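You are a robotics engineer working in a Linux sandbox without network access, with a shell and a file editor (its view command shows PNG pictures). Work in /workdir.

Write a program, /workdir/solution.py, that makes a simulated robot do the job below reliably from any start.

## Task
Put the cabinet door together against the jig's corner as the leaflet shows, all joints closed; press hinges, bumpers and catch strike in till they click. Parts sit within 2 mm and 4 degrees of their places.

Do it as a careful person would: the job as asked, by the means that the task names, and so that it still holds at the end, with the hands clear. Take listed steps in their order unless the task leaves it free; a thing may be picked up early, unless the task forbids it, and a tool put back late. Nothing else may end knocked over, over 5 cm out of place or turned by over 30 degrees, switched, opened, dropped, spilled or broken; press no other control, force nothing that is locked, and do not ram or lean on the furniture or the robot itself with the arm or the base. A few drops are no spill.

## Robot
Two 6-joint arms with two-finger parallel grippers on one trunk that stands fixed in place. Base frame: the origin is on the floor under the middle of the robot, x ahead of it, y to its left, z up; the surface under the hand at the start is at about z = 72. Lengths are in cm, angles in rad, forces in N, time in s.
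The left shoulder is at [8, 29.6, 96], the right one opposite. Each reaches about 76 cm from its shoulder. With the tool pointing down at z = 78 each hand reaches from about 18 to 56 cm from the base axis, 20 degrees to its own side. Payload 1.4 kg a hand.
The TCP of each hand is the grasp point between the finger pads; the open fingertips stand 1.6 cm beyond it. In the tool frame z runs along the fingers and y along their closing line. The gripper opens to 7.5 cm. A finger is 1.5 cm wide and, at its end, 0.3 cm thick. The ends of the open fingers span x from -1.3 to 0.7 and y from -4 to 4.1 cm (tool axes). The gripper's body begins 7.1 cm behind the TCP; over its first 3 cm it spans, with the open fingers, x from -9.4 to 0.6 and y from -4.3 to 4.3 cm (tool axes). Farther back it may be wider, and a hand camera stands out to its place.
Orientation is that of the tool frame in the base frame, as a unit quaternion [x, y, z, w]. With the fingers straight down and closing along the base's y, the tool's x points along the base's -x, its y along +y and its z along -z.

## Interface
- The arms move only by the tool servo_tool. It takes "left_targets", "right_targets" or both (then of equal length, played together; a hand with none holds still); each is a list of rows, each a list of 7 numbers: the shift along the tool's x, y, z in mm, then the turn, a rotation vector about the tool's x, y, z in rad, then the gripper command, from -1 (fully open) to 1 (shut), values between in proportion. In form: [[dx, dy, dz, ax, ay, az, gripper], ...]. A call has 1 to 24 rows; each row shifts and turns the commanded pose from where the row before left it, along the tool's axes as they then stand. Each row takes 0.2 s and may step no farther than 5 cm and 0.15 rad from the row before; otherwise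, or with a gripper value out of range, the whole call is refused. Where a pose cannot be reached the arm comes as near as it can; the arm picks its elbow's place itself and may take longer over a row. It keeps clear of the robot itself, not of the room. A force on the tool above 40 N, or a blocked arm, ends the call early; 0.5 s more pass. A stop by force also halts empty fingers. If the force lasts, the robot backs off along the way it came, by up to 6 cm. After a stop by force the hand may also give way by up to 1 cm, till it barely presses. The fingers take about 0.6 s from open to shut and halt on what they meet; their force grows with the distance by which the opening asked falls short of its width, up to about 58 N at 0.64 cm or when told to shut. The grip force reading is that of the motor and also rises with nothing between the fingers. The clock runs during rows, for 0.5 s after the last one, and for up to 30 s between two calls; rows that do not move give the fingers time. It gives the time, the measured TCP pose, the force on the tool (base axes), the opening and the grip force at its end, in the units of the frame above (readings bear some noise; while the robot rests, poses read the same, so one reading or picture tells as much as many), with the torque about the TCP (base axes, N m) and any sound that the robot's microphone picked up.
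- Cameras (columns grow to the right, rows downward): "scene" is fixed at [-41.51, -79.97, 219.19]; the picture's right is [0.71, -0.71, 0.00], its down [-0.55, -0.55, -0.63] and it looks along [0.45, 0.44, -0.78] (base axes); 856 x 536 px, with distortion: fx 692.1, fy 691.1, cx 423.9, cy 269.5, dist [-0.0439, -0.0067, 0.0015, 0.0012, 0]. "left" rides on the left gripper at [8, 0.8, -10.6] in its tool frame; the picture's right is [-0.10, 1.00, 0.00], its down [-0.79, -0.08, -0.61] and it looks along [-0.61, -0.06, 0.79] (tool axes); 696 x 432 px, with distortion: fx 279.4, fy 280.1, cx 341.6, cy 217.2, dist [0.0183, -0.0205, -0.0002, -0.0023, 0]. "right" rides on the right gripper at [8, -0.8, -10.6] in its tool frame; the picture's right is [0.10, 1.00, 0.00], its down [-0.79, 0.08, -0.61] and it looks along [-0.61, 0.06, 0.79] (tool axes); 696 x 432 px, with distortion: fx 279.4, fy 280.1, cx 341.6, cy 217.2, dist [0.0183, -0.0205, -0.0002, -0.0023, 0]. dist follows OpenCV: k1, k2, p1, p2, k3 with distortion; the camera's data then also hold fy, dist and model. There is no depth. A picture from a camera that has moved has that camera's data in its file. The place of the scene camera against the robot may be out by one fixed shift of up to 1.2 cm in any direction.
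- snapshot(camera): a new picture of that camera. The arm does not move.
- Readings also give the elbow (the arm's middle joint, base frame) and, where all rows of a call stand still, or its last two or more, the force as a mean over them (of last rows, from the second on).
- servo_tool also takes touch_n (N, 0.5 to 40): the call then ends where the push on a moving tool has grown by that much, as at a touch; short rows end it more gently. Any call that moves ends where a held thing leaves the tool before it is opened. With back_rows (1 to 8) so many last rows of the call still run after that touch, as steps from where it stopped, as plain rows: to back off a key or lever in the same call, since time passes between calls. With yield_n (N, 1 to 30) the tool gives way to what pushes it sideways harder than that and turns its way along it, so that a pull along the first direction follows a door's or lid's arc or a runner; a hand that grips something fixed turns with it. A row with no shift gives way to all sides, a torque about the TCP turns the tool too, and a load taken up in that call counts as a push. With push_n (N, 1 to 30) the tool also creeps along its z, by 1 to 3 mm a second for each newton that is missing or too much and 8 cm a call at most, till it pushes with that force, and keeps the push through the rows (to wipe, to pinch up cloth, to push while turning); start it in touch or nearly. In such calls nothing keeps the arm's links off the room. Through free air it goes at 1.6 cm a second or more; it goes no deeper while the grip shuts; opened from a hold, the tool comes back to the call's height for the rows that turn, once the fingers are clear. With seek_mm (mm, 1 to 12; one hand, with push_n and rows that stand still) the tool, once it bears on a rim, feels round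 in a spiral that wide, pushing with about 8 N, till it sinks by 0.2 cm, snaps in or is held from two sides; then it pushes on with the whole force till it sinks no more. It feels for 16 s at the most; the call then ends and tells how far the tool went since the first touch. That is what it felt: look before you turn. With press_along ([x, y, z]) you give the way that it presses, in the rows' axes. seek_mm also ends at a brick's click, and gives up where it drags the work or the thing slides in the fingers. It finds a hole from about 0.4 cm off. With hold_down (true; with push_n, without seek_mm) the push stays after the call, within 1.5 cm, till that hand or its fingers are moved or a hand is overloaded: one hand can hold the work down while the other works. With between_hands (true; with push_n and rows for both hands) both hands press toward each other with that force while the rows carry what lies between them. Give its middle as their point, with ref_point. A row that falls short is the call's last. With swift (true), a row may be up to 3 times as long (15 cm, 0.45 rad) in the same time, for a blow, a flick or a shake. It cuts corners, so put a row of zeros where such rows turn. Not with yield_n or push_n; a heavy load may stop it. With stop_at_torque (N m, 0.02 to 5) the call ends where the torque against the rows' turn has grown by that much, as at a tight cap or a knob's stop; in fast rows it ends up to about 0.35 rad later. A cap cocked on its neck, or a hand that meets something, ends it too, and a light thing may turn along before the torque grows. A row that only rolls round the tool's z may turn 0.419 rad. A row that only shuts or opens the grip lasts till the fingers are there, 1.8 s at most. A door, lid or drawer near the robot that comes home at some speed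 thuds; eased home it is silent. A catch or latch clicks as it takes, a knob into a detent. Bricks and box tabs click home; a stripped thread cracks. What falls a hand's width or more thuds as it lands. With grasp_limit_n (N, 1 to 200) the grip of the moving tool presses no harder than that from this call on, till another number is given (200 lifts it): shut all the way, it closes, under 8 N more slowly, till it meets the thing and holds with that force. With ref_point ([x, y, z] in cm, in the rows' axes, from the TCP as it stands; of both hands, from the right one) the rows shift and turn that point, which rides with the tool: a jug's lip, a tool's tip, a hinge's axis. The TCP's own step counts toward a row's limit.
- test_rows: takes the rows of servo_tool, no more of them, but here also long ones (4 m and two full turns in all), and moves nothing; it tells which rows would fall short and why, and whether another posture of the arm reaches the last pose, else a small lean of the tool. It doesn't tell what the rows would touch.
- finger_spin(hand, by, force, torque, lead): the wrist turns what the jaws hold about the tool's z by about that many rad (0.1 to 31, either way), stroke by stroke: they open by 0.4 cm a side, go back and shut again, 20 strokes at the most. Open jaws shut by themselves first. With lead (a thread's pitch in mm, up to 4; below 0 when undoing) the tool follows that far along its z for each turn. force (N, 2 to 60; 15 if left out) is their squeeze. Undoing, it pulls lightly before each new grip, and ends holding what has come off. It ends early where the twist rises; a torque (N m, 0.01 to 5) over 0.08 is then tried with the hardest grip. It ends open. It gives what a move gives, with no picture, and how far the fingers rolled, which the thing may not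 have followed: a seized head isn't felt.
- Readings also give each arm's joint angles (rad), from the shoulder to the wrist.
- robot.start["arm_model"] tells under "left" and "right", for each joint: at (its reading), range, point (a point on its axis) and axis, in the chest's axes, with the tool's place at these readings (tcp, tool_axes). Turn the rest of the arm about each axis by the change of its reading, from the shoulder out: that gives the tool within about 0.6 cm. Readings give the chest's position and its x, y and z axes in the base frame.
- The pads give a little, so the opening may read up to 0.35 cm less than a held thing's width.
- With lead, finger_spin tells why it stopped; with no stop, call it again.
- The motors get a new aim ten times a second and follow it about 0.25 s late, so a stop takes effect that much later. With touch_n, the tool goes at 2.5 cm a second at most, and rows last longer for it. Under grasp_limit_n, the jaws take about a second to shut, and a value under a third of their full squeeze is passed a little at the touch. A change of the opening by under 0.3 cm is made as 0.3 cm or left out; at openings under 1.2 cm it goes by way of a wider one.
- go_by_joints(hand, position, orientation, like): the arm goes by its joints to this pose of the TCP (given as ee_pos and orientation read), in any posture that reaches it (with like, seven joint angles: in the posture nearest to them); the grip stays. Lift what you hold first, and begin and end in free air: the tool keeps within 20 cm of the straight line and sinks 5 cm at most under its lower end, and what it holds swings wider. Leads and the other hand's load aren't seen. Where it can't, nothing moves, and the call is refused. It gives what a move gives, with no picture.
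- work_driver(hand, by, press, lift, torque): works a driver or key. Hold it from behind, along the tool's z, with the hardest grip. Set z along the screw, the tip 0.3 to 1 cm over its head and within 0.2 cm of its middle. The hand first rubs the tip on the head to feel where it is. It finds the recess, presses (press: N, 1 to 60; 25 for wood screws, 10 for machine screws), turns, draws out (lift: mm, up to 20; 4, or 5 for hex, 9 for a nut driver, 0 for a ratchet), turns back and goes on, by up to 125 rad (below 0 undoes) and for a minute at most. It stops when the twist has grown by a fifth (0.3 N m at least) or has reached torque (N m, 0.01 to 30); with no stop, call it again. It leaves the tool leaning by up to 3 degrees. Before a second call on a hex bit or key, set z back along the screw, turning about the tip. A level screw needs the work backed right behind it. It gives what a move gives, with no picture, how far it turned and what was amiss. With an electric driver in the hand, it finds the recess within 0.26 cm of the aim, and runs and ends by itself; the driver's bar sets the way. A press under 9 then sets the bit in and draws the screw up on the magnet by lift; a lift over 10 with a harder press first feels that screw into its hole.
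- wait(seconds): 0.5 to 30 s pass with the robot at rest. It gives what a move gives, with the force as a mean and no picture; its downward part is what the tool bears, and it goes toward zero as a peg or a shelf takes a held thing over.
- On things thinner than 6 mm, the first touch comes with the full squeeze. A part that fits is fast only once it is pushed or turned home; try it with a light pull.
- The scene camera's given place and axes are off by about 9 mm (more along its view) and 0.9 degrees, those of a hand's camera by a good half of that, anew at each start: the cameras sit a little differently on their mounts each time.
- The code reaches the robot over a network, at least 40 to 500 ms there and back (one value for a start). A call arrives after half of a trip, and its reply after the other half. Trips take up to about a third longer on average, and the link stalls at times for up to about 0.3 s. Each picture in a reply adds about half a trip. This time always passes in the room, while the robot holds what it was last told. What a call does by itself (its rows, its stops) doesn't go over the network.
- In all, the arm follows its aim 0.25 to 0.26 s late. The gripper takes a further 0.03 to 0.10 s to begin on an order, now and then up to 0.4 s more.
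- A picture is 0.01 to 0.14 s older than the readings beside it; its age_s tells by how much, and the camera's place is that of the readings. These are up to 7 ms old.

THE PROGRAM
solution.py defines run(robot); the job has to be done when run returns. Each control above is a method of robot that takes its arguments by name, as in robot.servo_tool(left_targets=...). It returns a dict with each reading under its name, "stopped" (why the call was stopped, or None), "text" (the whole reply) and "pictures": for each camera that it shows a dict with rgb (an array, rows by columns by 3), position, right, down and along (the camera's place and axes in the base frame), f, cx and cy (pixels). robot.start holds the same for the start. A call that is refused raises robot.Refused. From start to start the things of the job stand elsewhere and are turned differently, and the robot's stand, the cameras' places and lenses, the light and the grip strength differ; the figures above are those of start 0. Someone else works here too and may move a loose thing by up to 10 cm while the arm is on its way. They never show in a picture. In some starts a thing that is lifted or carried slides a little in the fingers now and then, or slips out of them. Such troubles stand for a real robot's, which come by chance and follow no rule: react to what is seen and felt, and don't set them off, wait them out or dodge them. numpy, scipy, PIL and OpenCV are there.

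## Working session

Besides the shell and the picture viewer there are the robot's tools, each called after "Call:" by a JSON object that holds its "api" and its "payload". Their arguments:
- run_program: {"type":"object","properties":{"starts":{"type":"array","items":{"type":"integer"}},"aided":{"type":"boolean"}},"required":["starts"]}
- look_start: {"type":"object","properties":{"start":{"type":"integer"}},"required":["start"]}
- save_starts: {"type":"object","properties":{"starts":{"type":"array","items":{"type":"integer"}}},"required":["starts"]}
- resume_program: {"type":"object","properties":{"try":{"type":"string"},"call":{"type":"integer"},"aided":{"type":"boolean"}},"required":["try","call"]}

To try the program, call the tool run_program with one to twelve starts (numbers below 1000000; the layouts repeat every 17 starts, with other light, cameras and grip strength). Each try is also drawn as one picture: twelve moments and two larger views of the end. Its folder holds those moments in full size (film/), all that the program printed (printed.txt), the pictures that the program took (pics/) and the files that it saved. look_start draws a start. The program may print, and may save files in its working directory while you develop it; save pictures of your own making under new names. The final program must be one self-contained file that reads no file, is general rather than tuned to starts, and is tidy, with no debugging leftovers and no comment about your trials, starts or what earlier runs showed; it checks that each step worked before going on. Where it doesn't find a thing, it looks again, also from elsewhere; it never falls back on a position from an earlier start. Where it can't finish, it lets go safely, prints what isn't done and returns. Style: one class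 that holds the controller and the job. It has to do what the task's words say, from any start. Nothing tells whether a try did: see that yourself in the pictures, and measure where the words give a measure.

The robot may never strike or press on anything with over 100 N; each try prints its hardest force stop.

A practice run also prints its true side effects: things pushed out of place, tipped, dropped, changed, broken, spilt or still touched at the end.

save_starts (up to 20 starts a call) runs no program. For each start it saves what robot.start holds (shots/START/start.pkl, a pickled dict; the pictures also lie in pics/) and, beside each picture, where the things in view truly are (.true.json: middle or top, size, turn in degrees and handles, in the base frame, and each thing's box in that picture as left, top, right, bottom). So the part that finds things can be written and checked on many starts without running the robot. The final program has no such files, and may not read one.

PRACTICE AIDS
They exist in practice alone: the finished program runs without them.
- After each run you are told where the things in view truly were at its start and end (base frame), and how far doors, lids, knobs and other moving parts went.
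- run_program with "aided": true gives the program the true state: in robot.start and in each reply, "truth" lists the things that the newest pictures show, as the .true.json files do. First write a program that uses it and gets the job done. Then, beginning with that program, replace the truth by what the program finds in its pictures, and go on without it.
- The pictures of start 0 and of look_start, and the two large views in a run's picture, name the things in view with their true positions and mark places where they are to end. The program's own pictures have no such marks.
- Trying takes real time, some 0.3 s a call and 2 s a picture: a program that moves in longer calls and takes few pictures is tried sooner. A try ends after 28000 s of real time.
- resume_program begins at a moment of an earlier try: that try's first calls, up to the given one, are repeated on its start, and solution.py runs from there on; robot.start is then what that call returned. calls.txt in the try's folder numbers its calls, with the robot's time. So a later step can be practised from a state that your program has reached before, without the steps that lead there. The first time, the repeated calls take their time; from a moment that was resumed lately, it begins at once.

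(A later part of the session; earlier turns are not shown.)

```bash
cd /workdir; sed -n 1,340p dev/src/60_handle.py
```

```text
    def survey(self):
        """Finds all parts and whatever is in the way, and lets the boards improve the calibration."""
        views = self.left.views + self.right.views
        leaflet = best_fit(LEAFLET, pose(grid([2], [-13, -11.5, -10], [BENCH])), views, loose(0.3, 0, 0, 1), 1)[0]
        self.things, self.wall = [thing_at(JIG, np.eye(4)), thing_at(LEAFLET, leaflet)], find_wall(views)
        self.anchors = self.things[:1]
        self.clutter = np.full(np.round((MAP_HIGH - MAP_LOW) / CELL).astype(int), BENCH, np.float32)
        for kind in (*BOARDS, BLOCK):
            frame, score = self.spot(kind, views, BENCH_LOW, BENCH_HIGH, 3)[0]
            if score > 0.4:
                self.things.append(thing_at(kind, frame))
        for arm in self.arms:
            near = [thing for thing in self.things[2:] if (thing.pose[1, 3] > 0) == (arm is self.left)]
            self.register(arm, [(JIG, np.eye(4), np.zeros((0, 6)))] + [
                (thing.kind, thing.pose, freedom_of(thing.kind)) for thing in near])
        self.clutter = clutter(views, self.things, self.wall)
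        views += self.sweep()
        for kind in (*BOARDS, *HARDWARE):
            if len(self.all(kind)) < (*BOARDS, *HARDWARE).count(kind):
                self.things.append(self.find(kind, views, BENCH_LOW, BENCH_HIGH) or self.search(kind))
                self.unclutter(self.things[-1])
        self.clutter = np.maximum(self.clutter, woodwork(views, self.things))

    def others(self, *without):
        return [thing for thing in self.things if not any(thing is other for other in without)]

    def all(self, kind):
        return [thing for thing in self.things if thing.kind is kind]

    def unclutter(self, thing):
        """Forgets the clutter round a thing, as it was the thing itself."""
        near = footprint(np.zeros(self.clutter.shape, np.uint8), MAP_LOW, CELL, [apply(thing.pose, thing.kind.points)])
        near = cv2.distanceTransform(1 - near, cv2.DIST_L2, 3) * CELL < (3 if thing.kind is HINGE else 2)
        self.clutter[near & (self.clutter < top_of(thing) + 2.2)] = BENCH

    def sweep(self, distance=27):
        """Pictures of the whole bench from above."""
        return [view for spot in SWEEP for view in self.look(spot + np.zeros(3), distance)]

    def plain(self, kind, views, *without):
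        """The views without the known things that could be taken for one of this kind."""
        alike = [thing for thing in self.others(*without) if thing.kind.colour in LOOK_ALIKE[kind.colour]]
        pieces = [piece for thing in alike for piece in placed(thing.kind, thing.pose)]
        pieces += FENCES if kind.colour == WOOD else wall_pieces(self.wall) if kind.colour != RUBBER else []
        return [masked(view, pieces) for view in views]

    def spot(self, kind, views, low, high, count):
        """Poses within these bounds at which the views seem to show a new thing of this kind, with their scores, the best first."""
        plain, fits = self.plain(kind, views), []
        ground = self.heights(self.things[:2] if kind.rims is not None else [thing for thing in self.things if thing.kind.rims is not None])
        if kind is not HINGE:
            ground = np.where(self.clutter > 3.5, self.clutter, np.maximum(ground, 0.2 if kind is PLANK else BENCH))
        for guess in proposals(kind, plain, low, high, ground, count):
            if kind.rims is None:
                guesses = likely_poses(kind, plain, guess, 2.5 if kind is HINGE else 1)
            else:
                guesses = guess @ turned(Z, [0, 180][:2 // len(kind.turns)])
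            fits.append(max((judged(kind, guess, views, plain) for guess in guesses), key=lambda fit: fit[1]))
        return sorted(fits, key=lambda fit: -fit[1])

    def find(self, kind, views, low, high):
        """A new thing of this kind within these bounds, or None. What the views leave in doubt gets a closer look."""
        best, least = None, 0.55
        for frame, score in self.spot(kind, views, low, high, 4):
            self.note("find", kind.name, round(score, 2), frame[:3, 3], frame[:3, 2])
            if 0.3 < score < 0.66 and least < 0.6:
                middle = apply(frame, [kind.middle])[0]
                frame, score = self.spot(kind, self.look(middle, viewing_distance(kind), 2), middle[:2] - 3, middle[:2] + 3, 1)[0]
                self.note(" close", round(score, 2), frame[:3, 3], frame[:3, 2])
            if score > least:
                best, least = thing_at(kind, frame), score
        return best

    def search(self, kind):
        for distance in (32, 24):
            thing = self.find(kind, self.sweep(distance), BENCH_LOW, BENCH_HIGH)
            if thing:
                return thing
        raise RuntimeError(f"no {kind.name} is seen")

    def find_again(self, thing):
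        """Looks for a thing round where it was last, then all over the bench."""
        middle = apply(thing.pose, [thing.kind.middle])[0] * [1, 1, 0] + Z
        views = self.look(middle, viewing_distance(thing.kind) + 2, 2)
        others = self.things = self.others(thing)
        try:
            low, high = np.maximum(middle[:2] - 13, BENCH_LOW), np.minimum(middle[:2] + 13, BENCH_HIGH)
            thing.pose = (self.find(thing.kind, views, low, high) or self.search(thing.kind)).pose
        finally:
            self.things = [*others, thing]

    # ------------------------------------------------------------ moving about and looking

    def heights(self, things):
        heights = np.full_like(self.clutter, BENCH)
        for thing in things:
            raise_map(heights, thing)
        return heights

    def relief(self, *without):
        """The height map of the bench, as grown() gives it, without these things and those in the hands."""
        return grown(np.maximum(self.clutter, self.heights(self.others(*without, self.left.held, self.right.held))))

    def travel(self, arm, goal):
        """Takes a hand through free air to a pose, with the other one out of its way."""
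        other = self.right if arm is self.left else self.left
        if not other.parked:
            self.park(other)
        self.go(arm, goal)

    def go(self, arm, goal):
        load = apply(inv(arm.grasp), outline(arm.held.kind)) if arm.held else None
        arm.trim = arm.trim / 2
        if not self.move((arm, *route(arm, self.relief(), goal, load)[1:]), pace=2.5 if arm.held else 4):
            raise RuntimeError(f"the {arm.hand} hand was {self.reply['stopped']}")

    def look(self, point, distance, count=1):
        """Pictures of a point from about this distance, from as steeply above as can be, each from another side."""
        relief, views = self.relief(), []
        attitudes, distances = np.tile(ATTITUDES, (2, 1, 1)), np.repeat([distance, distance + 7], len(ATTITUDES))
        stands = pose(point) @ attitudes @ pose(-np.array([8, 0, -10.6]) - np.outer(distances, SIGHT))
        sights = apply(attitudes, [SIGHT])[:, 0]
        rays_back = point + 0.5 * Z - sights[:, None] * np.arange(1, 12)[:, None]
        costs = 8 * (1 + sights[:, 2]) + distances / 3 + 3 * (under(relief, rays_back)[..., 0] > rays_back[..., 2]).any(1)
        costs = np.where(stands[:, 2, 3] > 6, costs, np.inf)
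        costs = costs + [np.where(room(arm, relief, stands, arm.opening) > 0.45, strain(arm, stands), np.inf) for arm in self.arms]
        for _ in range(count):
            effort = [np.abs(joints_for(arm, stands) - arm.joints).max(1) / 2 + arm.parked for arm in self.arms]
            side, best = np.unravel_index((costs + effort).argmin(), costs.shape)
            if np.isinf(costs[side, best]):
                break
            self.travel(self.arms[side], stands[best])
            views.append(self.snapshot(self.arms[side]))
            costs += 6 * np.exp(-(length(sights - sights[best]) / 0.5) ** 2)
        return views

    def refit(self, thing, views, freedom, reach=0.6):
        """The pose near a thing's own that new pictures show it at, or None if it isn't there."""
        kind = exposed(thing, self.relief(thing))
        if kind.rims is not None:
            hardware = [piece for other in self.things if other.kind.rims is None for piece in placed(other.kind, other.pose)]
            views = [masked(view, hardware) for view in views]
        frame, score = fitted(kind, thing.pose, views, self.plain(kind, views, thing), freedom, reach)
        self.note("  fit", thing.kind.name, round(score, 2), twist_between(thing.pose, frame), frame[:3, 3])
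        return frame if score > (0.28 if kind.rims is None else 0.42) else None

    def confirm(self, thing, views, freedom=None, reach=0.6):
        """Updates a thing's pose from new pictures; true if it is there."""
        if freedom is None:
            freedom = loose(0.6, 0, 0, 4 if thing.kind.rims is not None else 10 * (abs(thing.pose[2, 2]) < 0.9 or thing.kind is HINGE))
        frame = self.refit(thing, views, freedom, reach)
        if frame is not None:
            shift_to(thing, frame)
        return frame is not None

    def correction(self, view, spot):
        """The small move that puts a view right, by what it shows round a spot of the jig and of the boards fast in it."""
        rims = []
        for thing in self.anchors:
            points, directions = np.moveaxis(exposed(thing, self.relief(thing)).rims, 1, 0)
            rims.append(np.stack([apply(thing.pose, points) - spot, directions @ thing.pose[:3, :3].T], 1))
        hiding = [piece for thing in self.others(*self.anchors) for piece in placed(thing.kind, thing.pose)]
        frame, share = fit_edges(SimpleNamespace(colour=WOOD, rims=np.concatenate(rims)), pose(spot), [masked(view, hiding)],
                                 loose(0.2, 0.25, 0.4, 0.4), 0.5)
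        self.note("  anchor %.2f" % share, twist_between(pose(spot), frame) * np.repeat([1, 57], 3))
        return pose(spot) @ inv(frame) if share > 0.35 else np.eye(4)

    def gauge(self, thing, arm):
        """Measures where a board lies in the jig, from where the hand is or else from above."""
        for reach in (0.6, 1.5):
            views = [self.snapshot(arm)] if reach < 1 else self.look(thing.pose[:3, 3], 24, 2)
            for view in views:
                view.pose = self.correction(view, thing.pose[:3, 3]) @ view.pose
            if self.confirm(thing, views, reach=reach):
                return
        raise RuntimeError(f"the {thing.kind.name} isn't where it was")

    def note(self, *words):
        print(f"[{self.reply['time']:.0f}]", *words)

    # ------------------------------------------------------------ carrying

    def stages(self, thing, relief):
        """Poses at which the thing could be put down for a new grip: on flat, free places that both hands reach."""
        radius = length(thing.kind.points[:, :2]).max()
        frames = turned(Z, np.arange(0, 360, 30))[:, None] @ thing.kind.rests
        places = grid(np.arange(-24, 0, 2.5), np.arange(-55, 26, 2.5), [0])
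        places[:, 2] = under(relief, places)[:, 0]
        flat = np.isclose(places[:, 2], BENCH, atol=0.01) | np.isclose(places[:, 2], 0, atol=0.01)
        places = places[flat & (under(relief, places)[:, 5] < places[:, 2] + 0.7)]
        poses = (pose(places)[:, None, None] @ frames).reshape(len(places), -1, 4, 4)
        ground = under(relief, apply(poses, outline(thing.kind))) - places[:, 2, None, None, None]
        fits = (ground[..., 3].max(-1) < 0.05) & (ground[..., 0].min(-1) > -0.05) & (apply(poses, thing.kind.points)[..., 0].min(-1) > -29)
        if thing.kind.rims is None:
            fits &= ~near_jig(apply(poses, thing.kind.points[::3]), 2.5)
        chosen, worth = [], fits.mean(1) - 0.01 * length(places - [-16, -18, 0])
        for _ in range(6):
            best = worth.argmax()
            chosen.append(poses[best][fits[best]])
            worth[length(places - places[best]) < max(9, radius)] = -9
        return np.concatenate(chosen)

    def plan(self, thing, goals, penalties, aside=False, skews=(0,), spacing=7.5):
        """The first step of the cheapest way to one of the goals: the hand, its grasp and opening, and where to let go.

        A thing that is to go aside, or is taken askew by one of these angles about the vertical, is only laid down again.
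        """
        kind, (grasps, costs, widths) = thing.kind, grasps_of(thing.kind, spacing)
        relief, around = self.relief(thing), self.relief()
        turns, blind = kind.turns, 6 if kind is HINGE else 14
        goals, penalties = (goals[:, None] @ turns).reshape(-1, 4, 4), np.repeat(penalties, len(turns))

        def holding(frames, relief, spare, blindness=0):
            tools = frames[:, None] @ grasps
            efforts = np.full((2, *tools.shape[:2]), np.inf)
            for (arm, effort), width in itertools.product(zip(self.arms, efforts), np.unique(widths)):
                level = (widths == width) & (np.abs(tools[..., 2, 1]) < 0.3)
                effort[level] = awkwardness(arm, relief, tools[level], min(width + spare, FULL_OPENING))
            return efforts + blindness * (kind.rims is None) * (1 + tools[..., 2, :3] @ RAY) ** 2

        def taking(skew):
            pivot = pose(apply(thing.pose, [4.4 * Z if kind is HINGE else kind.middle])[0])
            starts = pivot @ turned(Z, skew) @ inv(pivot) @ thing.pose @ turns
            spares = np.array([0.6, 1.1, 1.9]) + abs(skew) * length(kind.points).max() ** 0.5 / 42
            extra = 30 * (starts[:, None] @ grasps)[..., 2, 1] ** 2 + abs(skew) / 8 + costs
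            extra = np.where(np.isinf(holding(starts, relief, 0)) | (widths < 1.3) & (skew != 0), np.inf, extra)
            return np.stack([holding(starts, around, spare, blind) + extra for spare in spares], 1), starts, spares, skew

        takes, starts, spares, skew = min(map(taking, skews), key=lambda way: way[0].min())
        first = takes.min((1, 2))
        if np.isinf(first.min()):
            return None
        stops, remaining, holds = goals, penalties, holding(goals, relief, 0.35, 4)
        if kind.rims is None:
            holds += (12 if kind is HINGE else 24) * (1 + (goals[:, None] @ grasps)[..., 2, 2])
        if aside or skew or (first[:, None] + holds + remaining[:, None]).min() > 17:
            stages = self.stages(thing, relief)
            between_holds = holding(stages, relief, 1.1, 1)
            stops, holds = np.concatenate([goals, stages]), np.concatenate([holds, between_holds], 1)
            retakes = between_holds + blind * (kind.rims is None) * (1 + (stages[:, None] @ grasps)[..., 2, :3] @ RAY) ** 2 + costs + 8
            remaining = np.r_[penalties, np.full(len(stages), np.inf)]
            for _ in range(3):
                remaining[len(goals):] = (retakes + (holds + remaining[:, None]).min(1)[:, None]).min((0, 2))
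            remaining[:len(goals)] += np.inf if aside or skew else 0
            remaining[(skew != 0) & (np.abs(stops[:, 2, 2] - thing.pose[2, 2]) > 0.3)] = np.inf
        total = first[:, None] + holds + remaining[:, None]
        side, stop, grasp = np.unravel_index(total.argmin(), total.shape)
        spare, start = np.unravel_index(takes[side, :, :, grasp].argmin(), takes.shape[1:3])
        self.note("plan", kind.name, self.arms[side].hand[0], "%.1f = %.1f+%.1f+%.1f+%.1f" % (total.min(), first[side, grasp] - costs[grasp], costs[grasp], holds[side, stop, grasp], remaining[stop]), "GOAL" if stop < len(goals) else "stage", stops[stop][:3, 3].round(1), stops[stop][2, 2].round(1),
                  "z", (starts[start] @ grasps[grasp])[:3, 2].round(2), (stops[stop] @ grasps[grasp])[:3, 2].round(2), "cam", (starts[start] @ grasps[grasp])[2, 0].round(1), (stops[stop] @ grasps[grasp])[2, 0].round(1), "w", widths[grasp], spares[spare].round(1), "SKEW %d" % skew if skew else "")
        if np.isinf(total.min()):
            return None
        return SimpleNamespace(arm=self.arms[side], take=inv(thing.pose) @ starts[start] @ grasps[grasp], grasp=grasps[grasp],
                               width=widths[grasp], opening=widths[grasp] + spares[spare], askew=skew != 0,
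                               release=stops[stop], last=stop < len(goals), cost=total.min())

    def descend(self, arm, goal, height):
        """Brings the tool straight down to the goal, correcting it at this height; returns how far off it stays."""
        self.move((arm, pose(height * Z) @ goal), pace=1)
        self.settle(arm, pose(height * Z) @ goal)
        self.move((arm, goal), pace=0.4)
        return length(arm.tool[:3, 3] - goal[:3, 3])

    def hover(self, arm, tool, height):
        """The pose this high over another, or as high as the arm gets."""
        poses = pose(np.linspace(height, 2, 8)[:, None] * Z) @ tool
        return poses[np.argmax(slack(joints_for(arm, poses)) > 0.04)]

    def touch(self, arm, tool):
        """Lowers the tool till it bears lightly on what it should meet at this pose; returns how much higher that is."""
        self.descend(arm, pose(-0.6 * Z) @ tool, 1.3)
        if arm.tool[2, 3] < tool[2, 3] - 0.35:
            self.move((arm, pose(-1.1 * Z) @ tool), pace=0.4)
        return arm.tool[2, 3] - tool[2, 3]

    def relax(self, arm):
        """Takes the force off the tool where it is."""
        arm.lead = np.zeros(6)
        self.move((arm, arm.tool))

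    def lift(self, arm, height):
        self.move((arm, self.hover(arm, arm.tool, height)), pace=1)

    def pick(self, thing, step):
        """Takes a thing as planned; false if it lies too far from where the plan had it."""
        arm, before, kind = step.arm, thing.pose, thing.kind
        self.set_fingers(step.opening, arm)
        self.travel(arm, self.hover(arm, thing.pose @ step.take, 5))
        if not self.confirm(thing, [self.snapshot(arm)], loose(0.6, 0.3, 2, 10) if kind is HINGE else None):
            self.find_again(thing)
            return False
        if length(twist_between(before, thing.pose) * [1, 1, 0, 2.5, 2.5, 2.5]) > 0.7:
            return False
        tool, heights = thing.pose @ step.take, apply(thing.pose, kind.points)[:, 2]
        tips = tool[2, 3] + lowest(tool)
        height = min(heights.max() - tips, 1.5) + 0.4
        if kind is BUMPER and tips < heights.min() + 0.6:
            self.descend(arm, tool, height)
            thing.pose = pose(self.touch(arm, pose((heights.min() - tips) * Z) @ tool) * Z) @ thing.pose
            self.note(" ground", thing.pose[2, 3] - before[2, 3])
            self.confirm(thing, [self.snapshot(arm)])
            tool, height = thing.pose @ step.take, 0.6
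        self.descend(arm, tool, height)
        if self.settle(arm, tool, 0.15) > 0.5:
            raise RuntimeError(f"the fingers don't get round the {kind.name}")
        off = inv(tool) @ arm.tool
        self.set_fingers(0, arm)
        self.note(" closed", arm.opening, twist_between(tool, arm.tool))
        if abs(arm.opening + 0.1 - step.width) > (1 if step.askew else 0.35):
            self.set_fingers(step.opening, arm)
            raise RuntimeError(f"the fingers missed the {kind.name}")
        arm.held, arm.grasp, arm.origin = thing, step.grasp @ pose(off[:3, 3] * (X + Z), rotvec(off) * Y), thing.pose
        self.lift(arm, 4)
        self.check_grasp(arm)
        return True

    def check_grasp(self, arm):
        """Measures how the thing lies in the fingers. How far a small one is from the camera cannot be seen."""
        thing, zero = arm.held, np.zeros(3)
        size = length(thing.kind.points).max()
        pivot = 0.08 if size > 2 else 0.05 * (1 - (arm.grasp[2, :3] @ RAY) ** 2)
        freedom = np.array([[*0.3 * np.cross(Y, RAY), *zero], [*min(0.3, size / 50) * RAY, *zero], [*0.03 * Y, *zero],
                            [*zero, *0.005 * X], [*zero, *pivot * Y], [*zero, *0.005 * Z]]) @ np.kron(np.eye(2), arm.tool[:3, :3].T)
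        found = self.confirm(thing, [self.snapshot(arm)], freedom @ carried(apply(arm.tool, [Z])[0], thing.pose[:3, 3]).T)
        arm.grasp = inv(thing.pose) @ arm.tool
        self.note(" in hand", found, arm.opening, arm.grasp[:3, 3])
        if arm.opening < 0.5:
            raise RuntimeError(f"the {thing.kind.name} has slipped out")

    def release(self, arm):
        """Lets go of the held thing where it is, and lifts the hand clear."""
        self.relax(arm)
        thing, arm.held = arm.held, None
        self.set_fingers(arm.opening + 0.7, arm)
        self.lift(arm, np.clip(top_of(thing) - arm.tool[2, 3] + 3, 4, 6))

    def put(self, arm, place):
        thing = arm.held
        self.travel(arm, self.hover(arm, place @ arm.grasp, 3))
```

```bash
cd /workdir; sed -n 341,680p dev/src/60_handle.py
```

```text
        self.check_grasp(arm)
        higher = self.touch(arm, place @ arm.grasp)
        self.note(" put", round(higher, 2), twist_between(place, thing.pose))
        self.release(arm)
        thing.pose = nudged(place, twist_between(place, thing.pose) * [1, 1, 0, 0, 0, 1])

    def fetch(self, thing, goals, penalties, aside=False):
        """Takes a thing in a grasp that gets it to one of the goals, putting it down on the way as needed."""
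        for _ in range(8):
            step = self.plan(thing, goals, penalties, aside)
            if step is None and thing.kind.rims is not None:
                self.loosen(thing)
                continue
            step = step or self.plan(thing, goals, penalties, aside, np.arange(-60, 61, 10), 3)
            if step is None:
                break
            if self.pick(thing, step):
                if step.last or aside:
                    return step
                self.put(step.arm, step.release)
                if step.askew:
                    self.find_again(thing)
        raise RuntimeError(f"no hand gets the {thing.kind.name} to its place")

    def loosen(self, thing):
        """Draws a board that no hand can take to the nearest place where one can."""
        kind, relief = thing.kind, self.relief(thing)
        grasps, costs, widths = grasps_of(kind, 7.5)
        shifts = np.multiply.outer([1.5, 3, 5, 7.5, 10], apply(turned(Z, np.arange(0, 360, 22.5)), [X])).reshape(-1, 3)
        edge = apply(thing.pose, outline(kind))
        swept = edge + np.multiply.outer(np.linspace(0.4, 1, 6), shifts)[:, :, None]
        ground = under(relief, edge)[:, 0].max()
        shifts = shifts[(under(relief, swept)[..., 1].max((0, 2)) < ground + 0.05) & (swept[-1, :, :, 0].min(1) > -30)]
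        tools = (pose(shifts)[:, None] @ thing.pose @ kind.turns)[:, :, None] @ grasps
        efforts = np.min([awkwardness(arm, relief, tools, widths[0] + 1.1) + costs for arm in self.arms], (0, 2, 3), initial=np.inf)
        if np.isinf(efforts).all():
            raise RuntimeError(f"no hand gets at the {kind.name}")
        self.drag(thing, shifts[(efforts + 0.6 * length(shifts)).argmin()])
        self.find_again(thing)

    # ------------------------------------------------------------ hardware

    def insert(self, step, stile, seat):
        """Feels the held part into its hole, a point in the stile's frame, by drawing it across toward the jig's corner."""
        arm, thing = step.arm, step.arm.held
        self.travel(arm, self.hover(arm, step.release @ arm.grasp, 3))
        self.check_grasp(arm)
        tip, upright = thing.kind.points[:, 2].min() * Z, pose(turn=rotvec(inv(stile.pose) @ step.release))
        closing = unit((step.release @ arm.grasp)[:3, 1] * (X + Y))
        way, side, _ = turned(Z, np.clip((np.degrees(np.arctan2(closing[0], -closing[1])) + 45) % 180 - 45, 15, 75))[:3, :3].T
        frame, aim = stile.pose, np.zeros(3)

        def tool_at(shift, turn=(0, 0, 0)):
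            return pose(shift + aim) @ frame @ pose(seat, turn) @ upright @ pose(-tip) @ arm.grasp

        def offset():
            return apply(thing.pose, [tip])[0] - apply(frame, [seat])[0]

        self.touch(arm, tool_at(-0.9 * way))
        for attempt, aside in enumerate((0, 0, 0.12, -0.12, 0, 0.22, -0.22, 0.06, -0.06, 0.33, -0.33)):
            view = self.snapshot(arm)
            seen = self.refit(stile, [view], loose(0.4, 0.4, 0.5, 1))
            frame = frame if seen is None else seen
            if attempt == 0:
                thing.pose = pose(-offset()[2] * Z) @ thing.pose
                self.confirm(thing, [view], np.array([[*0.3 * np.cross(closing, Z), 0, 0, 0]]), 0.4)
                arm.grasp = inv(thing.pose) @ arm.tool
            level, start = offset()[2], aside * side - 0.35 * way
            self.note(" at", offset() @ np.array([way, side, Z]).T, "way", way, "turn", np.degrees(rotvec(thing.pose @ inv(frame @ upright))))
            self.relax(arm)
            self.move((arm, pose(0.6 * Z) @ arm.tool, tool_at(start + 0.5 * (side + way) + 1.2 * Z), tool_at(start + 0.5 * Z),
                       tool_at(start - 0.15 * Z)), pace=0.4)
            self.note(" touched", aside, offset() @ np.array([way, side, Z]).T)
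            self.move((arm, tool_at(start - 0.3 * Z)), force=0.7 * way - 2 * Z)
            for drag in (1.3, 2, 3):
                self.move((arm, tool_at(start + drag * 0.45 * way - 0.45 * Z)), pace=0.1, force=drag * way - 2 * Z)
                self.note(" swept", offset() @ np.array([way, side, Z]).T)
                if offset()[2] < level - 0.12 or offset() @ way > 0.25:
                    break
            for wiggle in np.radians([0 * Z, 5 * Z, -5 * Z, 3 * side, -3 * side, 3 * way, -3 * way]):
                if level + 0.42 * tip[2] < offset()[2] < level - 0.12:
                    self.move((arm, tool_at(offset() - aim - 0.5 * Z, wiggle)), pace=0.4, force=0.7 * way - 2.5 * Z)
                    self.note(" wiggled", offset() @ np.array([way, side, Z]).T)
            if offset()[2] < level + 0.42 * tip[2]:
                shift_to(stile, pose(np.minimum(offset(), 0) * (X + Y)) @ stile.pose)
                return
            aim -= 0.5 * (offset() @ side - aside) * side
        raise RuntimeError(f"the {thing.kind.name} doesn't go into its hole")

    def bear_down(self, arm, tool):
        """Presses straight down at a pose, harder and harder till there is a click; true if there was one."""
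        before = self.clicks
        for force in (6, 12, 17, 22, 26, 30, 34):
            free = self.move((arm, tool), force=-force * Z)
            self.note(" press", force, twist_between(tool, arm.tool)[:3], self.reply[f"{arm.hand}_ft_force"])
            if self.clicks > before or not free:
                break
        return self.clicks > before

    def fingertips_on(self, thing, *spots):
        """The hand that can best bear down on each of these spots of a thing, and its pose with the fingertips at the origin."""
        tips = apply(ATTITUDES, finger_points(0, FINGER[:1], np.linspace(0, 1, 5)).reshape(-1, 3))
        weights = np.exp(-4 * (tips[..., 2:] - tips[..., 2:].min(1, keepdims=True)))
        pads = (tips * weights).sum(1) / weights.sum(1) * (X + Y) + np.outer(lowest(ATTITUDES), Z)
        bases, relief = pose(-pads) @ ATTITUDES, self.relief(thing)
        tools = pose(spots)[:, None] @ bases
        levers = length(apply(bases, [WRIST + LINKS[4]])[:, 0, :2])
        costs = [(awkwardness(arm, relief, tools, 0) + 9 * (room(arm, relief - 9, pose([-1, 0, -5]) @ tools, 0) < 0.3)).max(0)
                 + levers + 10 * ATTITUDES[:, 2, 1] ** 2 + 3 * arm.parked + np.abs(joints_for(arm, tools[0]) - arm.joints).max(1)
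                 for arm in self.arms]
        side, best = np.unravel_index(np.argmin(costs), np.shape(costs))
        self.note(" fingertips", side, ATTITUDES[best][:3, 2], np.min(costs))
        if np.isinf(np.min(costs)):
            raise RuntimeError(f"no hand can bear down on the {thing.kind.name}")
        return self.arms[side], bases[best]

    def press(self, thing, stile):
        """Presses a piece of hardware home with the shut fingertips; true if it clicked."""
        top = [[0.6 * (thing.kind is HINGE), 0, thing.kind.points[:, 2].max() - 0.2]]
        arm, base = self.fingertips_on(thing, *apply(thing.pose, top))
        self.travel(arm, self.hover(arm, pose(apply(thing.pose, top)[0]) @ base, 3))
        self.set_fingers(3, arm)
        views = [self.snapshot(arm)]
        self.confirm(stile, views, loose(0.6, 0.4, 0, 2), 0.8)
        if not self.confirm(thing, views, loose(0.1, 0, 0, 0)):
            raise RuntimeError(f"the {thing.kind.name} isn't in its hole")
        self.set_fingers(0, arm)
        tool = pose(apply(thing.pose, top)[0]) @ base
        self.descend(arm, tool, 1)
        clicked = self.bear_down(arm, tool)
        self.relax(arm)
        self.lift(arm, 4)
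        return clicked

    def drag(self, thing, shift):
        """Draws a board over the bench with the fingertips pressed on its middle."""
        top = apply(thing.pose, [thing.kind.half[2] * Z + 0.8 * X * (thing.kind is CATCH_STILE)])[0]
        arm, base = self.fingertips_on(thing, top, top + shift)
        self.set_fingers(0, arm)
        self.travel(arm, self.hover(arm, pose(top) @ base, 3))
        self.touch(arm, pose(top) @ base)
        start, way = arm.tool, unit(shift)
        self.move((arm, pose(-0.4 * Z) @ start), force=-6 * Z)
        for pull in (2, 3.5, 5):
            self.move((arm, pose(shift - 0.4 * Z) @ start), pace=0.5, force=pull * way - 6 * Z)
            self.note(" dragged", shift, twist_between(start, arm.tool))
            if (arm.tool - start)[:3, 3] @ way > length(shift) - 0.3:
                break
        self.move((arm, pose(-0.2 * Z) @ arm.tool), force=-4 * Z)
        self.relax(arm)
        shift_to(thing, pose((arm.tool - start)[:3, 3] * (X + Y)) @ thing.pose)
        self.lift(arm, 4)

    # ------------------------------------------------------------ pushing

    def behind(self, thing, way, travel):
        """Brings the shut fingertips down behind a board; returns the hand and the pose at which they would meet it."""
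        kind, relief, around = thing.kind, self.relief(thing), self.relief()
        along, side = np.round(way @ thing.pose[:3, :3]), np.cross(Z, way)
        piece = min(kind.pieces, key=lambda piece: (piece @ along).min())
        face = apply(thing.pose, [along * (piece @ along).min()])[0]
        floor = max(under(around, face - 0.7 * way)[0], 0) + 0.3
        tips = apply(ATTITUDES, gripper_points(0)[0][:176]) + np.outer(floor - lowest(ATTITUDES), Z)[:, None]
        ahead = np.where(tips[..., 2] < apply(thing.pose, piece)[:, 2].max() + 0.1, tips @ way, -9)
        lead, touching = ahead.max(1), ahead > ahead.max(1, keepdims=True) - 0.05
        middle = (tips @ side * touching).sum(1) / touching.sum(1)
        width = np.where(touching, tips @ side - middle[:, None], 0).max(1)
        overhang = lead - ahead.max(1, where=tips[..., 2] < floor + 0.4, initial=-9)
        asides = np.array([[0.3], [0.8]])
        tools = pose(face * (X + Y) - np.outer(lead, way) - np.outer(middle, side) + np.outer(floor - lowest(ATTITUDES), Z)
                     - asides[..., None] * (X + Y - np.abs(way))) @ ATTITUDES
        starts, ends = pose(-0.7 * way) @ tools, pose((travel - 0.8) * way) @ tools
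        costs = np.array([awkwardness(arm, around, starts, 0) + awkwardness(arm, relief, ends, 0, 1) + 2 * arm.parked
                          + np.abs(joints_for(arm, starts) - arm.joints).max(-1) / 2 for arm in self.arms])
        costs += 4 * (1 + ATTITUDES[:, 2, 2]) + 20 * overhang - width + asides
        hand, *best = np.unravel_index(costs.argmin(), costs.shape)
        if np.isinf(costs.min()):
            raise RuntimeError(f"no hand can push the {kind.name}")
        arm, tool = self.arms[hand], tools[tuple(best)]
        self.note(" push", kind.name, way, arm.hand, "cost", costs.min().round(1), "tool", tool[:3, 2], tool[:3, 0], "aside", best[0], "travel %.2f" % travel)
        self.set_fingers(0, arm)
        self.travel(arm, self.hover(arm, pose(-0.7 * way) @ tool, 3))
        self.descend(arm, pose(-0.7 * way) @ tool, 0.6)
        return arm, tool

    def push(self, thing, goal, way, force):
        """Pushes a board along x or y to its goal: till it stands against this force, or with no force by sight."""
        start, travel = thing.pose, (goal - thing.pose)[:3, 3] @ way
        if not force and travel < -0.2:
            return
        arm, tool = self.behind(thing, way, travel)
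        end = pose(travel * way) @ tool

        def short():
            return (end - arm.tool)[:3] @ np.r_[FINGERTIP, 1] @ way

        if force:
            self.move((arm, end), pace=0.5, force=way)
            self.move((arm, end), force=force * way)
            self.note(" pushed", twist_between(end, arm.tool))
        else:
            aim = pose(-0.45 * way) @ end
            self.move((arm, aim), pace=0.4)
            thing.pose = pose(max(travel - short(), 0) * way) @ start
            view, tip = self.snapshot(arm), apply(arm.tool, [FINGERTIP])[0]
            end = pose((0.05 + (tip - apply(self.correction(view, tip), [tip])[0]) @ way) * way) @ end
            while 0.04 < short() and (aim - end)[:3, 3] @ way < 1.5:
                aim = pose(np.clip(0.7 * short(), 0.06, 0.4) * way) @ aim
                self.move((arm, aim), pace=0.4)
                self.note("  short %.2f" % short(), twist_between(aim, arm.tool)[:3])
        shift_to(thing, pose(max(travel - max(short(), 0), 0) * way + way[0] * (goal - start)[2, 3] * Z) @ start)
        self.move((arm, pose(-0.5 * way) @ arm.tool), pace=1)
        self.lift(arm, 4)
        self.gauge(thing, arm)

    # ------------------------------------------------------------ the steps of the job

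    def let_go(self):
        """Frees the hands and lifts them; a held thing is laid down where it was taken from."""
        for arm in self.arms:
            if arm.held and arm.opening > 0.5:
                self.relax(arm)
                self.lift(arm, 4)
                self.put(arm, arm.origin)
            elif arm.tool[2, 3] < 8:
                arm.held = None
                self.relax(arm)
                self.lift(arm, 4)
            arm.held = None

    def attempt(self, step, thing, *details):
        """Does a step with a thing. If it fails, the hands let go, the thing is looked for, and the step begins anew."""
        for left in (3, 2, 1, 0):
            try:
                return step(thing, *details)
            except RuntimeError as error:
                self.note("FAILED", error)
                if not left:
                    raise
                self.let_go()
                self.find_again(thing)

    def choose(self, kind, goals):
        """Of the loose things of a kind, the one that lies on top and is the easiest to take to a goal."""
        def effort(thing):
            step = self.plan(thing, goals, np.zeros(len(goals)))
            return (step.cost if step else 99) - 30 * top_of(thing) * (kind is PLANK)

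        things = [thing for thing in self.all(kind) if not thing.home]
        return min(things, key=effort) if len(things) > 1 else things[0]

    def put_aside(self, thing):
        """Takes a piece of hardware off the jig."""
        _, stile, seat = next(row for row in SEATS if row[0] is thing.kind)
        goal = next(row[1] for row in DOOR if row[0] is stile) @ pose([seat])
        step = self.fetch(thing, goal, np.zeros(1), aside=True)
        self.put(step.arm, step.release)

    def fit_board(self, thing, goal, offsets, pushes):
        """Lays a board into the jig and pushes it home."""
        off = min(length(twist_between(goal, frame) * np.repeat([1, 15], 3)) for frame in thing.pose @ thing.kind.turns)
        if off > length(offsets[0]) + 0.5:
            step = self.fetch(thing, pose(offsets) @ goal, np.arange(len(offsets)))
            self.put(step.arm, step.release)
            self.gauge(thing, step.arm)
        thing.pose = min(thing.pose @ thing.kind.turns, key=lambda frame: length(rotvec(frame @ inv(goal))))
        for _ in range(2):
            for way, force in pushes:
                self.push(thing, goal, way, force)
            self.note("SEATED", thing.kind.name, twist_between(goal, thing.pose) * np.repeat([1, 57], 3))
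            if (np.abs(twist_between(goal, thing.pose)) < [0.33, 0.33, 0.3, 0.1, 0.1, 0.04]).all():
                thing.pose, thing.home = goal, True
                return
        raise RuntimeError(f"the {thing.kind.name} doesn't go home")

    def mount(self, thing, stile, seat):
        """Puts a piece of hardware into its hole and presses it home."""
        before = self.clicks
        step = self.fetch(thing, pose([[0, 0, 0 if thing.kind is HINGE else 0.4]]) @ stile.pose @ pose(seat), np.zeros(1))
        self.insert(step, stile, seat)
        if thing.kind is HINGE and self.clicks == before:
            self.bear_down(step.arm, pose(-0.2 * Z) @ step.arm.tool)
        self.release(step.arm)
        thing.pose = stile.pose @ pose(seat)
        stile.riders.append(thing)
        if self.clicks == before:
            self.press(thing, stile)
        thing.home = self.clicks > before

    def clear_jig(self):
        for thing in self.things[2:]:
            if thing.kind in HARDWARE and near_jig(apply(thing.pose, thing.kind.points), 0):
                self.attempt(self.put_aside, thing)

    def build(self):
        for kind, goal, offsets, pushes in DOOR[sum(thing.home for thing in self.things):]:
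            thing = self.choose(kind, pose(offsets) @ goal)
            self.attempt(self.fit_board, thing, goal, offsets, pushes)
            if len(self.anchors) < 3:
                self.anchors.append(thing)
            self.checkpoint(f"b{sum(thing.home for thing in self.things)}")

    def fit_hardware(self):
        for kind, stile, seat in SEATS[sum(len(thing.riders) for thing in self.things):]:
            stile = self.all(stile)[0]
            self.attempt(self.mount, self.choose(kind, stile.pose @ pose([seat])), stile, np.array(seat))
            self.checkpoint(f"h{sum(len(thing.riders) for thing in self.things)}")

    def checkpoint(self, name):
        pass

    def close_up(self):
        """Pushes the stiles home again, as the hardware may have drawn them out."""
        for (kind, goal, _, _), way in ((DOOR[0], Y), (DOOR[-1], Y), (DOOR[-1], X)):
            self.push(self.all(kind)[0], goal, way, 5)

    def park(self, arm):
        side = HANDS[arm.hand]
        self.go(arm, base_of(arm) @ aimed(26, 50 * side, 92, 35 * side))
        arm.parked = True

    def run(self):
        try:
            self.calibrate()
            self.survey()
            self.checkpoint("cal")
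            self.clear_jig()
            self.checkpoint("clear")
            self.build()
            self.fit_hardware()
            self.close_up()
        except RuntimeError as error:
            print(f"Not done: {error}.")
            self.checkpoint("x")
            self.let_go()
        for arm in self.arms:
            self.park(arm)
```

Call:
{"api": "run_program", "payload": {"starts": [34,35,36,37,39,42,43,45,50]}}

```text
start 34: the program ran to its end; ended at 1907 s after 967 calls; force stops 1, the hardest at 40 N; side effects: none; picture: runs/037_start34/film.png
truly, at the start (base frame, cm): hinge stile middle [38.8, 39.2, 72.9], turned 3.0 degrees; catch stile middle [31.6, 28.3, 72.9], turned 0.0 degrees; door rail middle [28.1, 50.5, 72.9], turned -85.0 degrees; door rail middle [45.5, 49.9, 72.9], turned -103.0 degrees; door plank middle [28.6, -12.9, 73.2], turned -4.0 degrees; door plank middle [30.5, -19.7, 73.2], turned 0.0 degrees; door plank middle [31.7, -27.5, 73.2], turned 4.0 degrees; cup hinge middle [29.8, -36.6, 73.1], turned -143.0 degrees; cup hinge middle [61.8, -20.2, 73.1], turned 139.0 degrees; press-in bumper middle [47.2, -26.2, 72.7], turned 37.0 degrees; catch strike middle [50.4, -36.7, 72.9], turned -87.0 degrees; press-in bumper middle [46.3, -13.3, 72.7], turned 46.0 degrees; cabinet leg middle [45.2, -46.2, 75.7], turned -90.0 degrees; leg socket middle [36.5, -48.5, 74.0], turned -82.0 degrees; cabinet leg middle [45.2, -52.6, 75.7], turned -90.0 degrees; cabinet leg middle [45.2, -39.8, 75.7], turned -90.0 degrees
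truly, at the end (base frame, cm): hinge stile middle [44.0, 10.0, 73.5], turned -90.0 degrees; catch stile middle [26.4, 9.9, 73.5], turned -90.0 degrees; door rail middle [35.1, 21.5, 73.5], turned -90.0 degrees; door rail middle [35.2, -1.3, 73.5], turned 90.0 degrees; door plank middle [39.7, 10.1, 73.5], turned -90.0 degrees; door plank middle [35.3, 10.1, 73.5], turned 90.0 degrees; door plank middle [30.8, 10.1, 73.5], turned 90.0 degrees; cup hinge middle [29.8, -36.6, 73.1], turned -143.0 degrees; cup hinge middle [44.5, 18.0, 77.3], turned -89.0 degrees; press-in bumper middle [47.2, -26.2, 72.7], turned 37.0 degrees; catch strike middle [50.4, -36.7, 72.9], turned -87.0 degrees; press-in bumper middle [46.3, -13.3, 72.7], turned 46.0 degrees; leg socket middle [27.5, -48.5, 74.0], turned -97.0 degrees; leg socket middle [27.5, -57.5, 74.0], turned -85.0 degrees; leg socket middle [36.5, -48.5, 74.0], turned -82.0 degrees; leg socket middle [36.5, -57.5, 74.0], turned -93.0 degrees
.42 [-15.59 -61.03   1.48] [-0.66  0.67 -0.35]
[1807] find hinge 0.28 [-16.86 -61.77   1.28] [-0.44  0.86 -0.25]
[1807] plan hinge l inf = inf+2.2+inf+0.0 GOAL [ -2.2 -22.    1.9] 1.0 z [-0.54  0.66 -0.52] [-0.26  0.    0.97] cam 0.9 0.3 w 1.7 0.6 
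[1807] plan hinge l inf = inf+2.2+inf+0.0 GOAL [ -2.2 -22.    1.9] 1.0 z [-0.54  0.66 -0.52] [-0.26  0.    0.97] cam 0.9 0.3 w 1.7 0.6 
[1807] FAILED no hand gets the hinge to its place
[1841] find hinge 0.91 [-15.16 -62.33   1.81] [-0.6   0.75 -0.28]
[1841] find hinge 0.91 [-15.17 -62.25   1.67] [-0.61  0.75 -0.25]
[1841] find hinge 0.41 [-16.08 -61.22   1.63] [-0.55  0.78 -0.28]
[1841] find hinge 0.29 [-16.43 -61.05   1.6 ] [-0.57  0.77 -0.27]
[1841] plan hinge l inf = inf+2.2+inf+0.0 GOAL [ -2.2 -22.    1.9] 1.0 z [-0.54  0.66 -0.52] [-0.26  0.    0.97] cam 0.9 0.3 w 1.7 0.6 
[1841] plan hinge l inf = inf+2.2+inf+0.0 GOAL [ -2.2 -22.    1.9] 1.0 z [-0.54  0.66 -0.52] [-0.26  0.    0.97] cam 0.9 0.3 w 1.7 0.6 
[1841] FAILED no hand gets the hinge to its place
[1874] find hinge 0.86 [-15.27 -62.32   1.75] [-0.59  0.75 -0.29]
[1874] find hinge 0.52 [-14.9  -62.49   0.93] [-0.65  0.69 -0.33]
[1874] find hinge 0.36 [-16.34 -61.5    0.27] [-0.01  0.01  1.  ]
[1874] find hinge 0.3 [-19.64 -55.96   1.11] [ 0.45 -0.84 -0.29]
[1874] plan hinge l inf = inf+2.2+inf+0.0 GOAL [ -2.2 -22.    1.9] 1.0 z [-0.53  0.66 -0.53] [-0.26  0.    0.97] cam 0.8 0.3 w 1.7 0.6 
[1874] plan hinge l inf = inf+2.2+inf+0.0 GOAL [ -2.2 -22.    1.9] 1.0 z [-0.53  0.66 -0.53] [-0.26  0.    0.97] cam 0.8 0.3 w 1.7 0.6 
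[1874] FAILED no hand gets the hinge to its place
Not done: no hand gets the hinge to its place.
CHECKPOINT x call 964 t 1895.5
  cpu 290 rss 346
   hinge stile [ -2.75 -14.     0.95] z [0. 0. 1.] yaw 90
   rail [-11.5   -2.5    0.95] z [0. 0. 1.] yaw 90
   rail [-11.5  -25.5    0.95] z [0. 0. 1.] yaw -90
   plank [-11.58 -14.     0.92] z [0. 0. 1.] yaw 90
   plank [ -7.25 -14.     0.92] z [0. 0. 1.] yaw 90
   block [  5.96 -44.16   0.15] z [0. 0. 1.] yaw 90
   bumper [ -0.32 -36.82   0.04] z [-0.7  -0.71  0.  ] yaw 135
   bumper [  0.61 -49.81   0.15] z [-0.78 -0.63  0.  ] yaw 129
   catch strike [  3.77 -60.3    0.44] z [0. 0. 1.] yaw 88
   plank [-15.9  -14.     0.92] z [0. 0. 1.] yaw 90
   catch stile [-20.25 -14.     0.95] z [0. 0. 1.] yaw 90
   hinge [-2.26 -6.    4.6 ] z [0. 0. 1.] yaw 90
   hinge [-16.86 -60.29   0.95] z [-0.59  0.75 -0.29] yaw 37








































END cpu 292 wall 4389 home hrrpppch

start 35: the program ran to its end; ended at 1739 s after 900 calls; force stops 0; side effects: none; picture: runs/037_start35/film.png
truly, at the start (base frame, cm): hinge stile middle [51.3, 36.0, 72.9], turned -2.0 degrees; catch stile middle [42.4, 25.1, 72.9], turned 1.0 degrees; door rail middle [35.7, 44.1, 72.9], turned -91.0 degrees; door rail middle [57.6, 45.2, 72.9], turned -79.0 degrees; door plank middle [40.5, -17.2, 73.2], turned 0.0 degrees; door plank middle [40.5, -24.7, 73.2], turned 0.0 degrees; door plank middle [37.6, -36.2, 72.8], turned -1.0 degrees; cup hinge middle [53.7, -20.7, 75.9], turned -89.0 degrees; cup hinge middle [54.9, -33.9, 73.1], turned -153.0 degrees; press-in bumper middle [51.3, 1.3, 73.3], turned 81.0 degrees; catch strike middle [72.1, -31.2, 72.9], turned -58.0 degrees; press-in bumper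 middle [49.5, -44.7, 72.7], turned 82.0 degrees; leg socket middle [37.5, -53.5, 74.0], turned -97.0 degrees; leg socket middle [46.5, -53.5, 74.0], turned -82.0 degrees; leg socket middle [37.5, -62.5, 74.0], turned -85.0 degrees; cabinet leg middle [55.2, -44.8, 75.7], turned -90.0 degrees
truly, at the end (base frame, cm): hinge stile middle [53.9, 4.8, 73.5], turned -90.0 degrees; catch stile middle [36.4, 5.0, 73.5], turned -90.0 degrees; door rail middle [45.2, 16.5, 73.5], turned -90.0 degrees; door rail middle [45.1, -6.5, 73.5], turned 90.0 degrees; door plank middle [45.2, 5.0, 73.5], turned 90.0 degrees; door plank middle [49.7, 5.0, 73.5], turned 90.0 degrees; door plank middle [40.8, 5.1, 73.5], turned 90.0 degrees; cup hinge middle [54.4, 12.8, 77.3], turned -89.0 degrees; cup hinge middle [54.4, -3.2, 77.3], turned -90.0 degrees; press-in bumper middle [37.5, 31.8, 72.7], turned -96.0 degrees; catch strike middle [35.4, 5.0, 74.5], turned 15.0 degrees; press-in bumper middle [49.5, -44.7, 72.7], turned 82.0 degrees; leg socket middle [37.5, -53.5, 74.0], turned -97.0 degrees; leg socket middle [37.5, -62.5, 74.0], turned -85.0 degrees; leg socket middle [46.5, -53.5, 74.0], turned -82.0 degrees; leg socket middle [46.5, -62.5, 74.0], turned -93.0 degrees
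er 0.0 [-24.86  10.26   0.1 ] [-1. -0.  0.]
[1656] plan bumper l 27.4 = 12.3+2.4+1.7+11.1 stage [-24.   12.5   0.3] 1.0 z [ 0.34 -0.62 -0.71] [ 0.35 -0.61 -0.71] cam -0.7 0.7 w 1.4 0.6 
[1674]   fit bumper 0.91 [ 0.28 -0.46  0.    0.   -0.   -0.03] [-23.47  17.47  -0.06]
[1692]  ground 0.14613484232423335
[1693]   fit bumper 0.53 [-0.05 -0.05  0.    0.   -0.   -0.08] [-23.52  17.42   0.09]
[1701]  closed 1.26 [ 0.08  0.1  -0.    0.    0.   -0.  ]
[1705]   fit bumper 0.7 [ 0.01 -0.01  0.07  0.    0.    0.  ] [-23.39  17.43   4.12]
[1705]  in hand True 1.26 [ 1.05 -0.    1.43]
[1716]   fit bumper 0.62 [ 0.03 -0.06  0.01 -0.    0.   -0.  ] [-23.97  12.36   3.22]
[1716]  in hand True 1.26 [ 1.12 -0.01  1.42]
[1722]  put 0.65 [ 0.02 -0.08  0.67 -0.02 -0.    0.  ]
[1728] plan bumper l 3.1 = 1.3+0.4+1.4+0.0 GOAL [-21.3  -2.5   2.4] 1.0 z [-0.09 -0.09 -0.99] [-0.09 -0.09 -0.99] cam 0.1 0.1 w 1.4 1.9 
Traceback (most recent call last):
  File "/workdir/dev/devrun.py", line 81, in whole
    try: j.run()
         ~~~~~^^
  File "/workdir/dev/door.py", line 1973, in run
    self.fit_hardware()
    ~~~~~~~~~~~~~~~~~^^
  File "/workdir/dev/door.py", line 1949, in fit_hardware
    self.attempt(self.mount, self.choose(kind, stile.pose @ pose([seat])), stile, np.array(seat))
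    ~~~~~~~~~~~~^^^^^^^^^^^^^^^^^^^^^^^^^^^^^^^^^^^^^^^^^^^^^^^^^^^^^^^^^^^^^^^^^^^^^^^^^^^^^^^^^
  File "/workdir/dev/door.py", line 1878, in attempt
    return step(thing, *details)
  File "/workdir/dev/door.py", line 1922, in mount
    step = self.fetch(thing, pose([[0, 0, 0 if thing.kind is HINGE else 0.4]]) @ stile.pose @ pose(seat), np.zeros(1))
  File "/workdir/dev/door.py", line 1660, in fetch
    if self.pick(thing, step):
       ~~~~~~~~~^^^^^^^^^^^^^
  File "/workdir/dev/door.py", line 1593, in pick
    if not self.confirm(thing, [self.snapshot(arm)], loose(0.6, 0.3, 2, 10) if kind is HINGE else None):
           ~~~~~~~~~~~~^^^^^^^^^^^^^^^^^^^^^^^^^^^^^^^^^^^^^^^^^^^^^^^^^^^^^^^^^^^^^^^^^^^^^^^^^^^^^^^^
  File "/workdir/dev/door.py", line 1455, in confirm
    frame = self.refit(thing, views, freedom, reach)
  File "/workdir/dev/door.py", line 1448, in refit
    self.note("  fit", thing.kind.name, round(score, 2), twist_between(thing.pose, frame), frame[:3, 3])
                                        ~~~~~^^^^^^^^^^
TypeError: type numpy.complex128 doesn't define __round__ method
CHECKPOINT crash call 900 t 1738.9








































END cpu 191 wall 4041 home hcrrppphhc

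start 36: the program ran to its end; ended at 2698 s after 1329 calls; force stops 0; side effects: pd strike is still touched; picture: runs/037_start36/film.png
truly, at the start (base frame, cm): hinge stile middle [42.9, 35.7, 72.9], turned 2.0 degrees; catch stile middle [43.4, 27.8, 72.9], turned -1.0 degrees; door rail middle [35.1, 45.3, 72.9], turned -87.0 degrees; door rail middle [65.5, 42.3, 72.9], turned -124.0 degrees; door plank middle [38.8, -16.7, 73.2], turned 6.0 degrees; door plank middle [38.3, -24.7, 73.2], turned -2.0 degrees; door plank middle [41.3, -31.6, 73.2], turned 0.0 degrees; cup hinge middle [56.0, -22.8, 73.1], turned -28.0 degrees; cup hinge middle [46.8, -39.9, 73.1], turned -79.0 degrees; press-in bumper middle [73.9, -20.6, 72.7], turned 70.0 degrees; catch strike middle [54.2, 2.8, 73.5], turned -102.0 degrees; press-in bumper middle [49.9, -8.3, 73.3], turned -131.0 degrees; leg socket middle [37.5, -53.5, 74.0], turned -97.0 degrees; leg socket middle [46.5, -53.5, 74.0], turned -82.0 degrees; leg socket middle [37.5, -62.5, 74.0], turned -85.0 degrees; leg socket middle [46.5, -62.5, 74.0], turned -93.0 degrees
truly, at the end (base frame, cm): hinge stile middle [54.0, 5.0, 73.5], turned -90.0 degrees; catch stile middle [35.3, 4.9, 73.5], turned -87.0 degrees; door rail middle [45.2, 16.5, 73.5], turned -90.0 degrees; door rail middle [45.2, -6.4, 73.5], turned 90.0 degrees; door plank middle [40.8, 5.1, 73.5], turned 90.0 degrees; door plank middle [45.2, 5.0, 73.5], turned 90.0 degrees; door plank middle [49.6, 5.0, 73.5], turned 90.0 degrees; cup hinge middle [54.5, 13.0, 77.3], turned -90.0 degrees; cup hinge middle [54.4, -3.0, 77.3], turned -90.0 degrees; press-in bumper middle [73.9, -20.6, 72.7], turned 70.0 degrees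; catch strike middle [36.0, 5.2, 75.4], turned 49.0 degrees; press-in bumper middle [39.7, -36.5, 72.7], turned -180.0 degrees; leg socket middle [37.5, -53.5, 74.0], turned -97.0 degrees; leg socket middle [37.5, -62.5, 74.0], turned -85.0 degrees; leg socket middle [46.5, -53.5, 74.0], turned -82.0 degrees; leg socket middle [46.5, -62.5, 74.0], turned -93.0 degrees
3]
[2665]  swept [0.05 0.01 0.  ]
[2668]  swept [ 0.56 -0.02  0.01]
[2669]   fit catch stile 0.27 [-0.08 -0.03 -0.04  0.    0.01  0.01] [-20.33 -14.03   0.91]
[2669]  at [ 0.57 -0.01  0.01] way [0.87 0.5  0.  ] turn [-0.12  0.07  0.07]
[2675]  touched 0.12 [-0.26  0.12  0.02]
[2679]  swept [ 0.1   0.13 -0.02]
[2682]  swept [ 0.41  0.2  -0.01]
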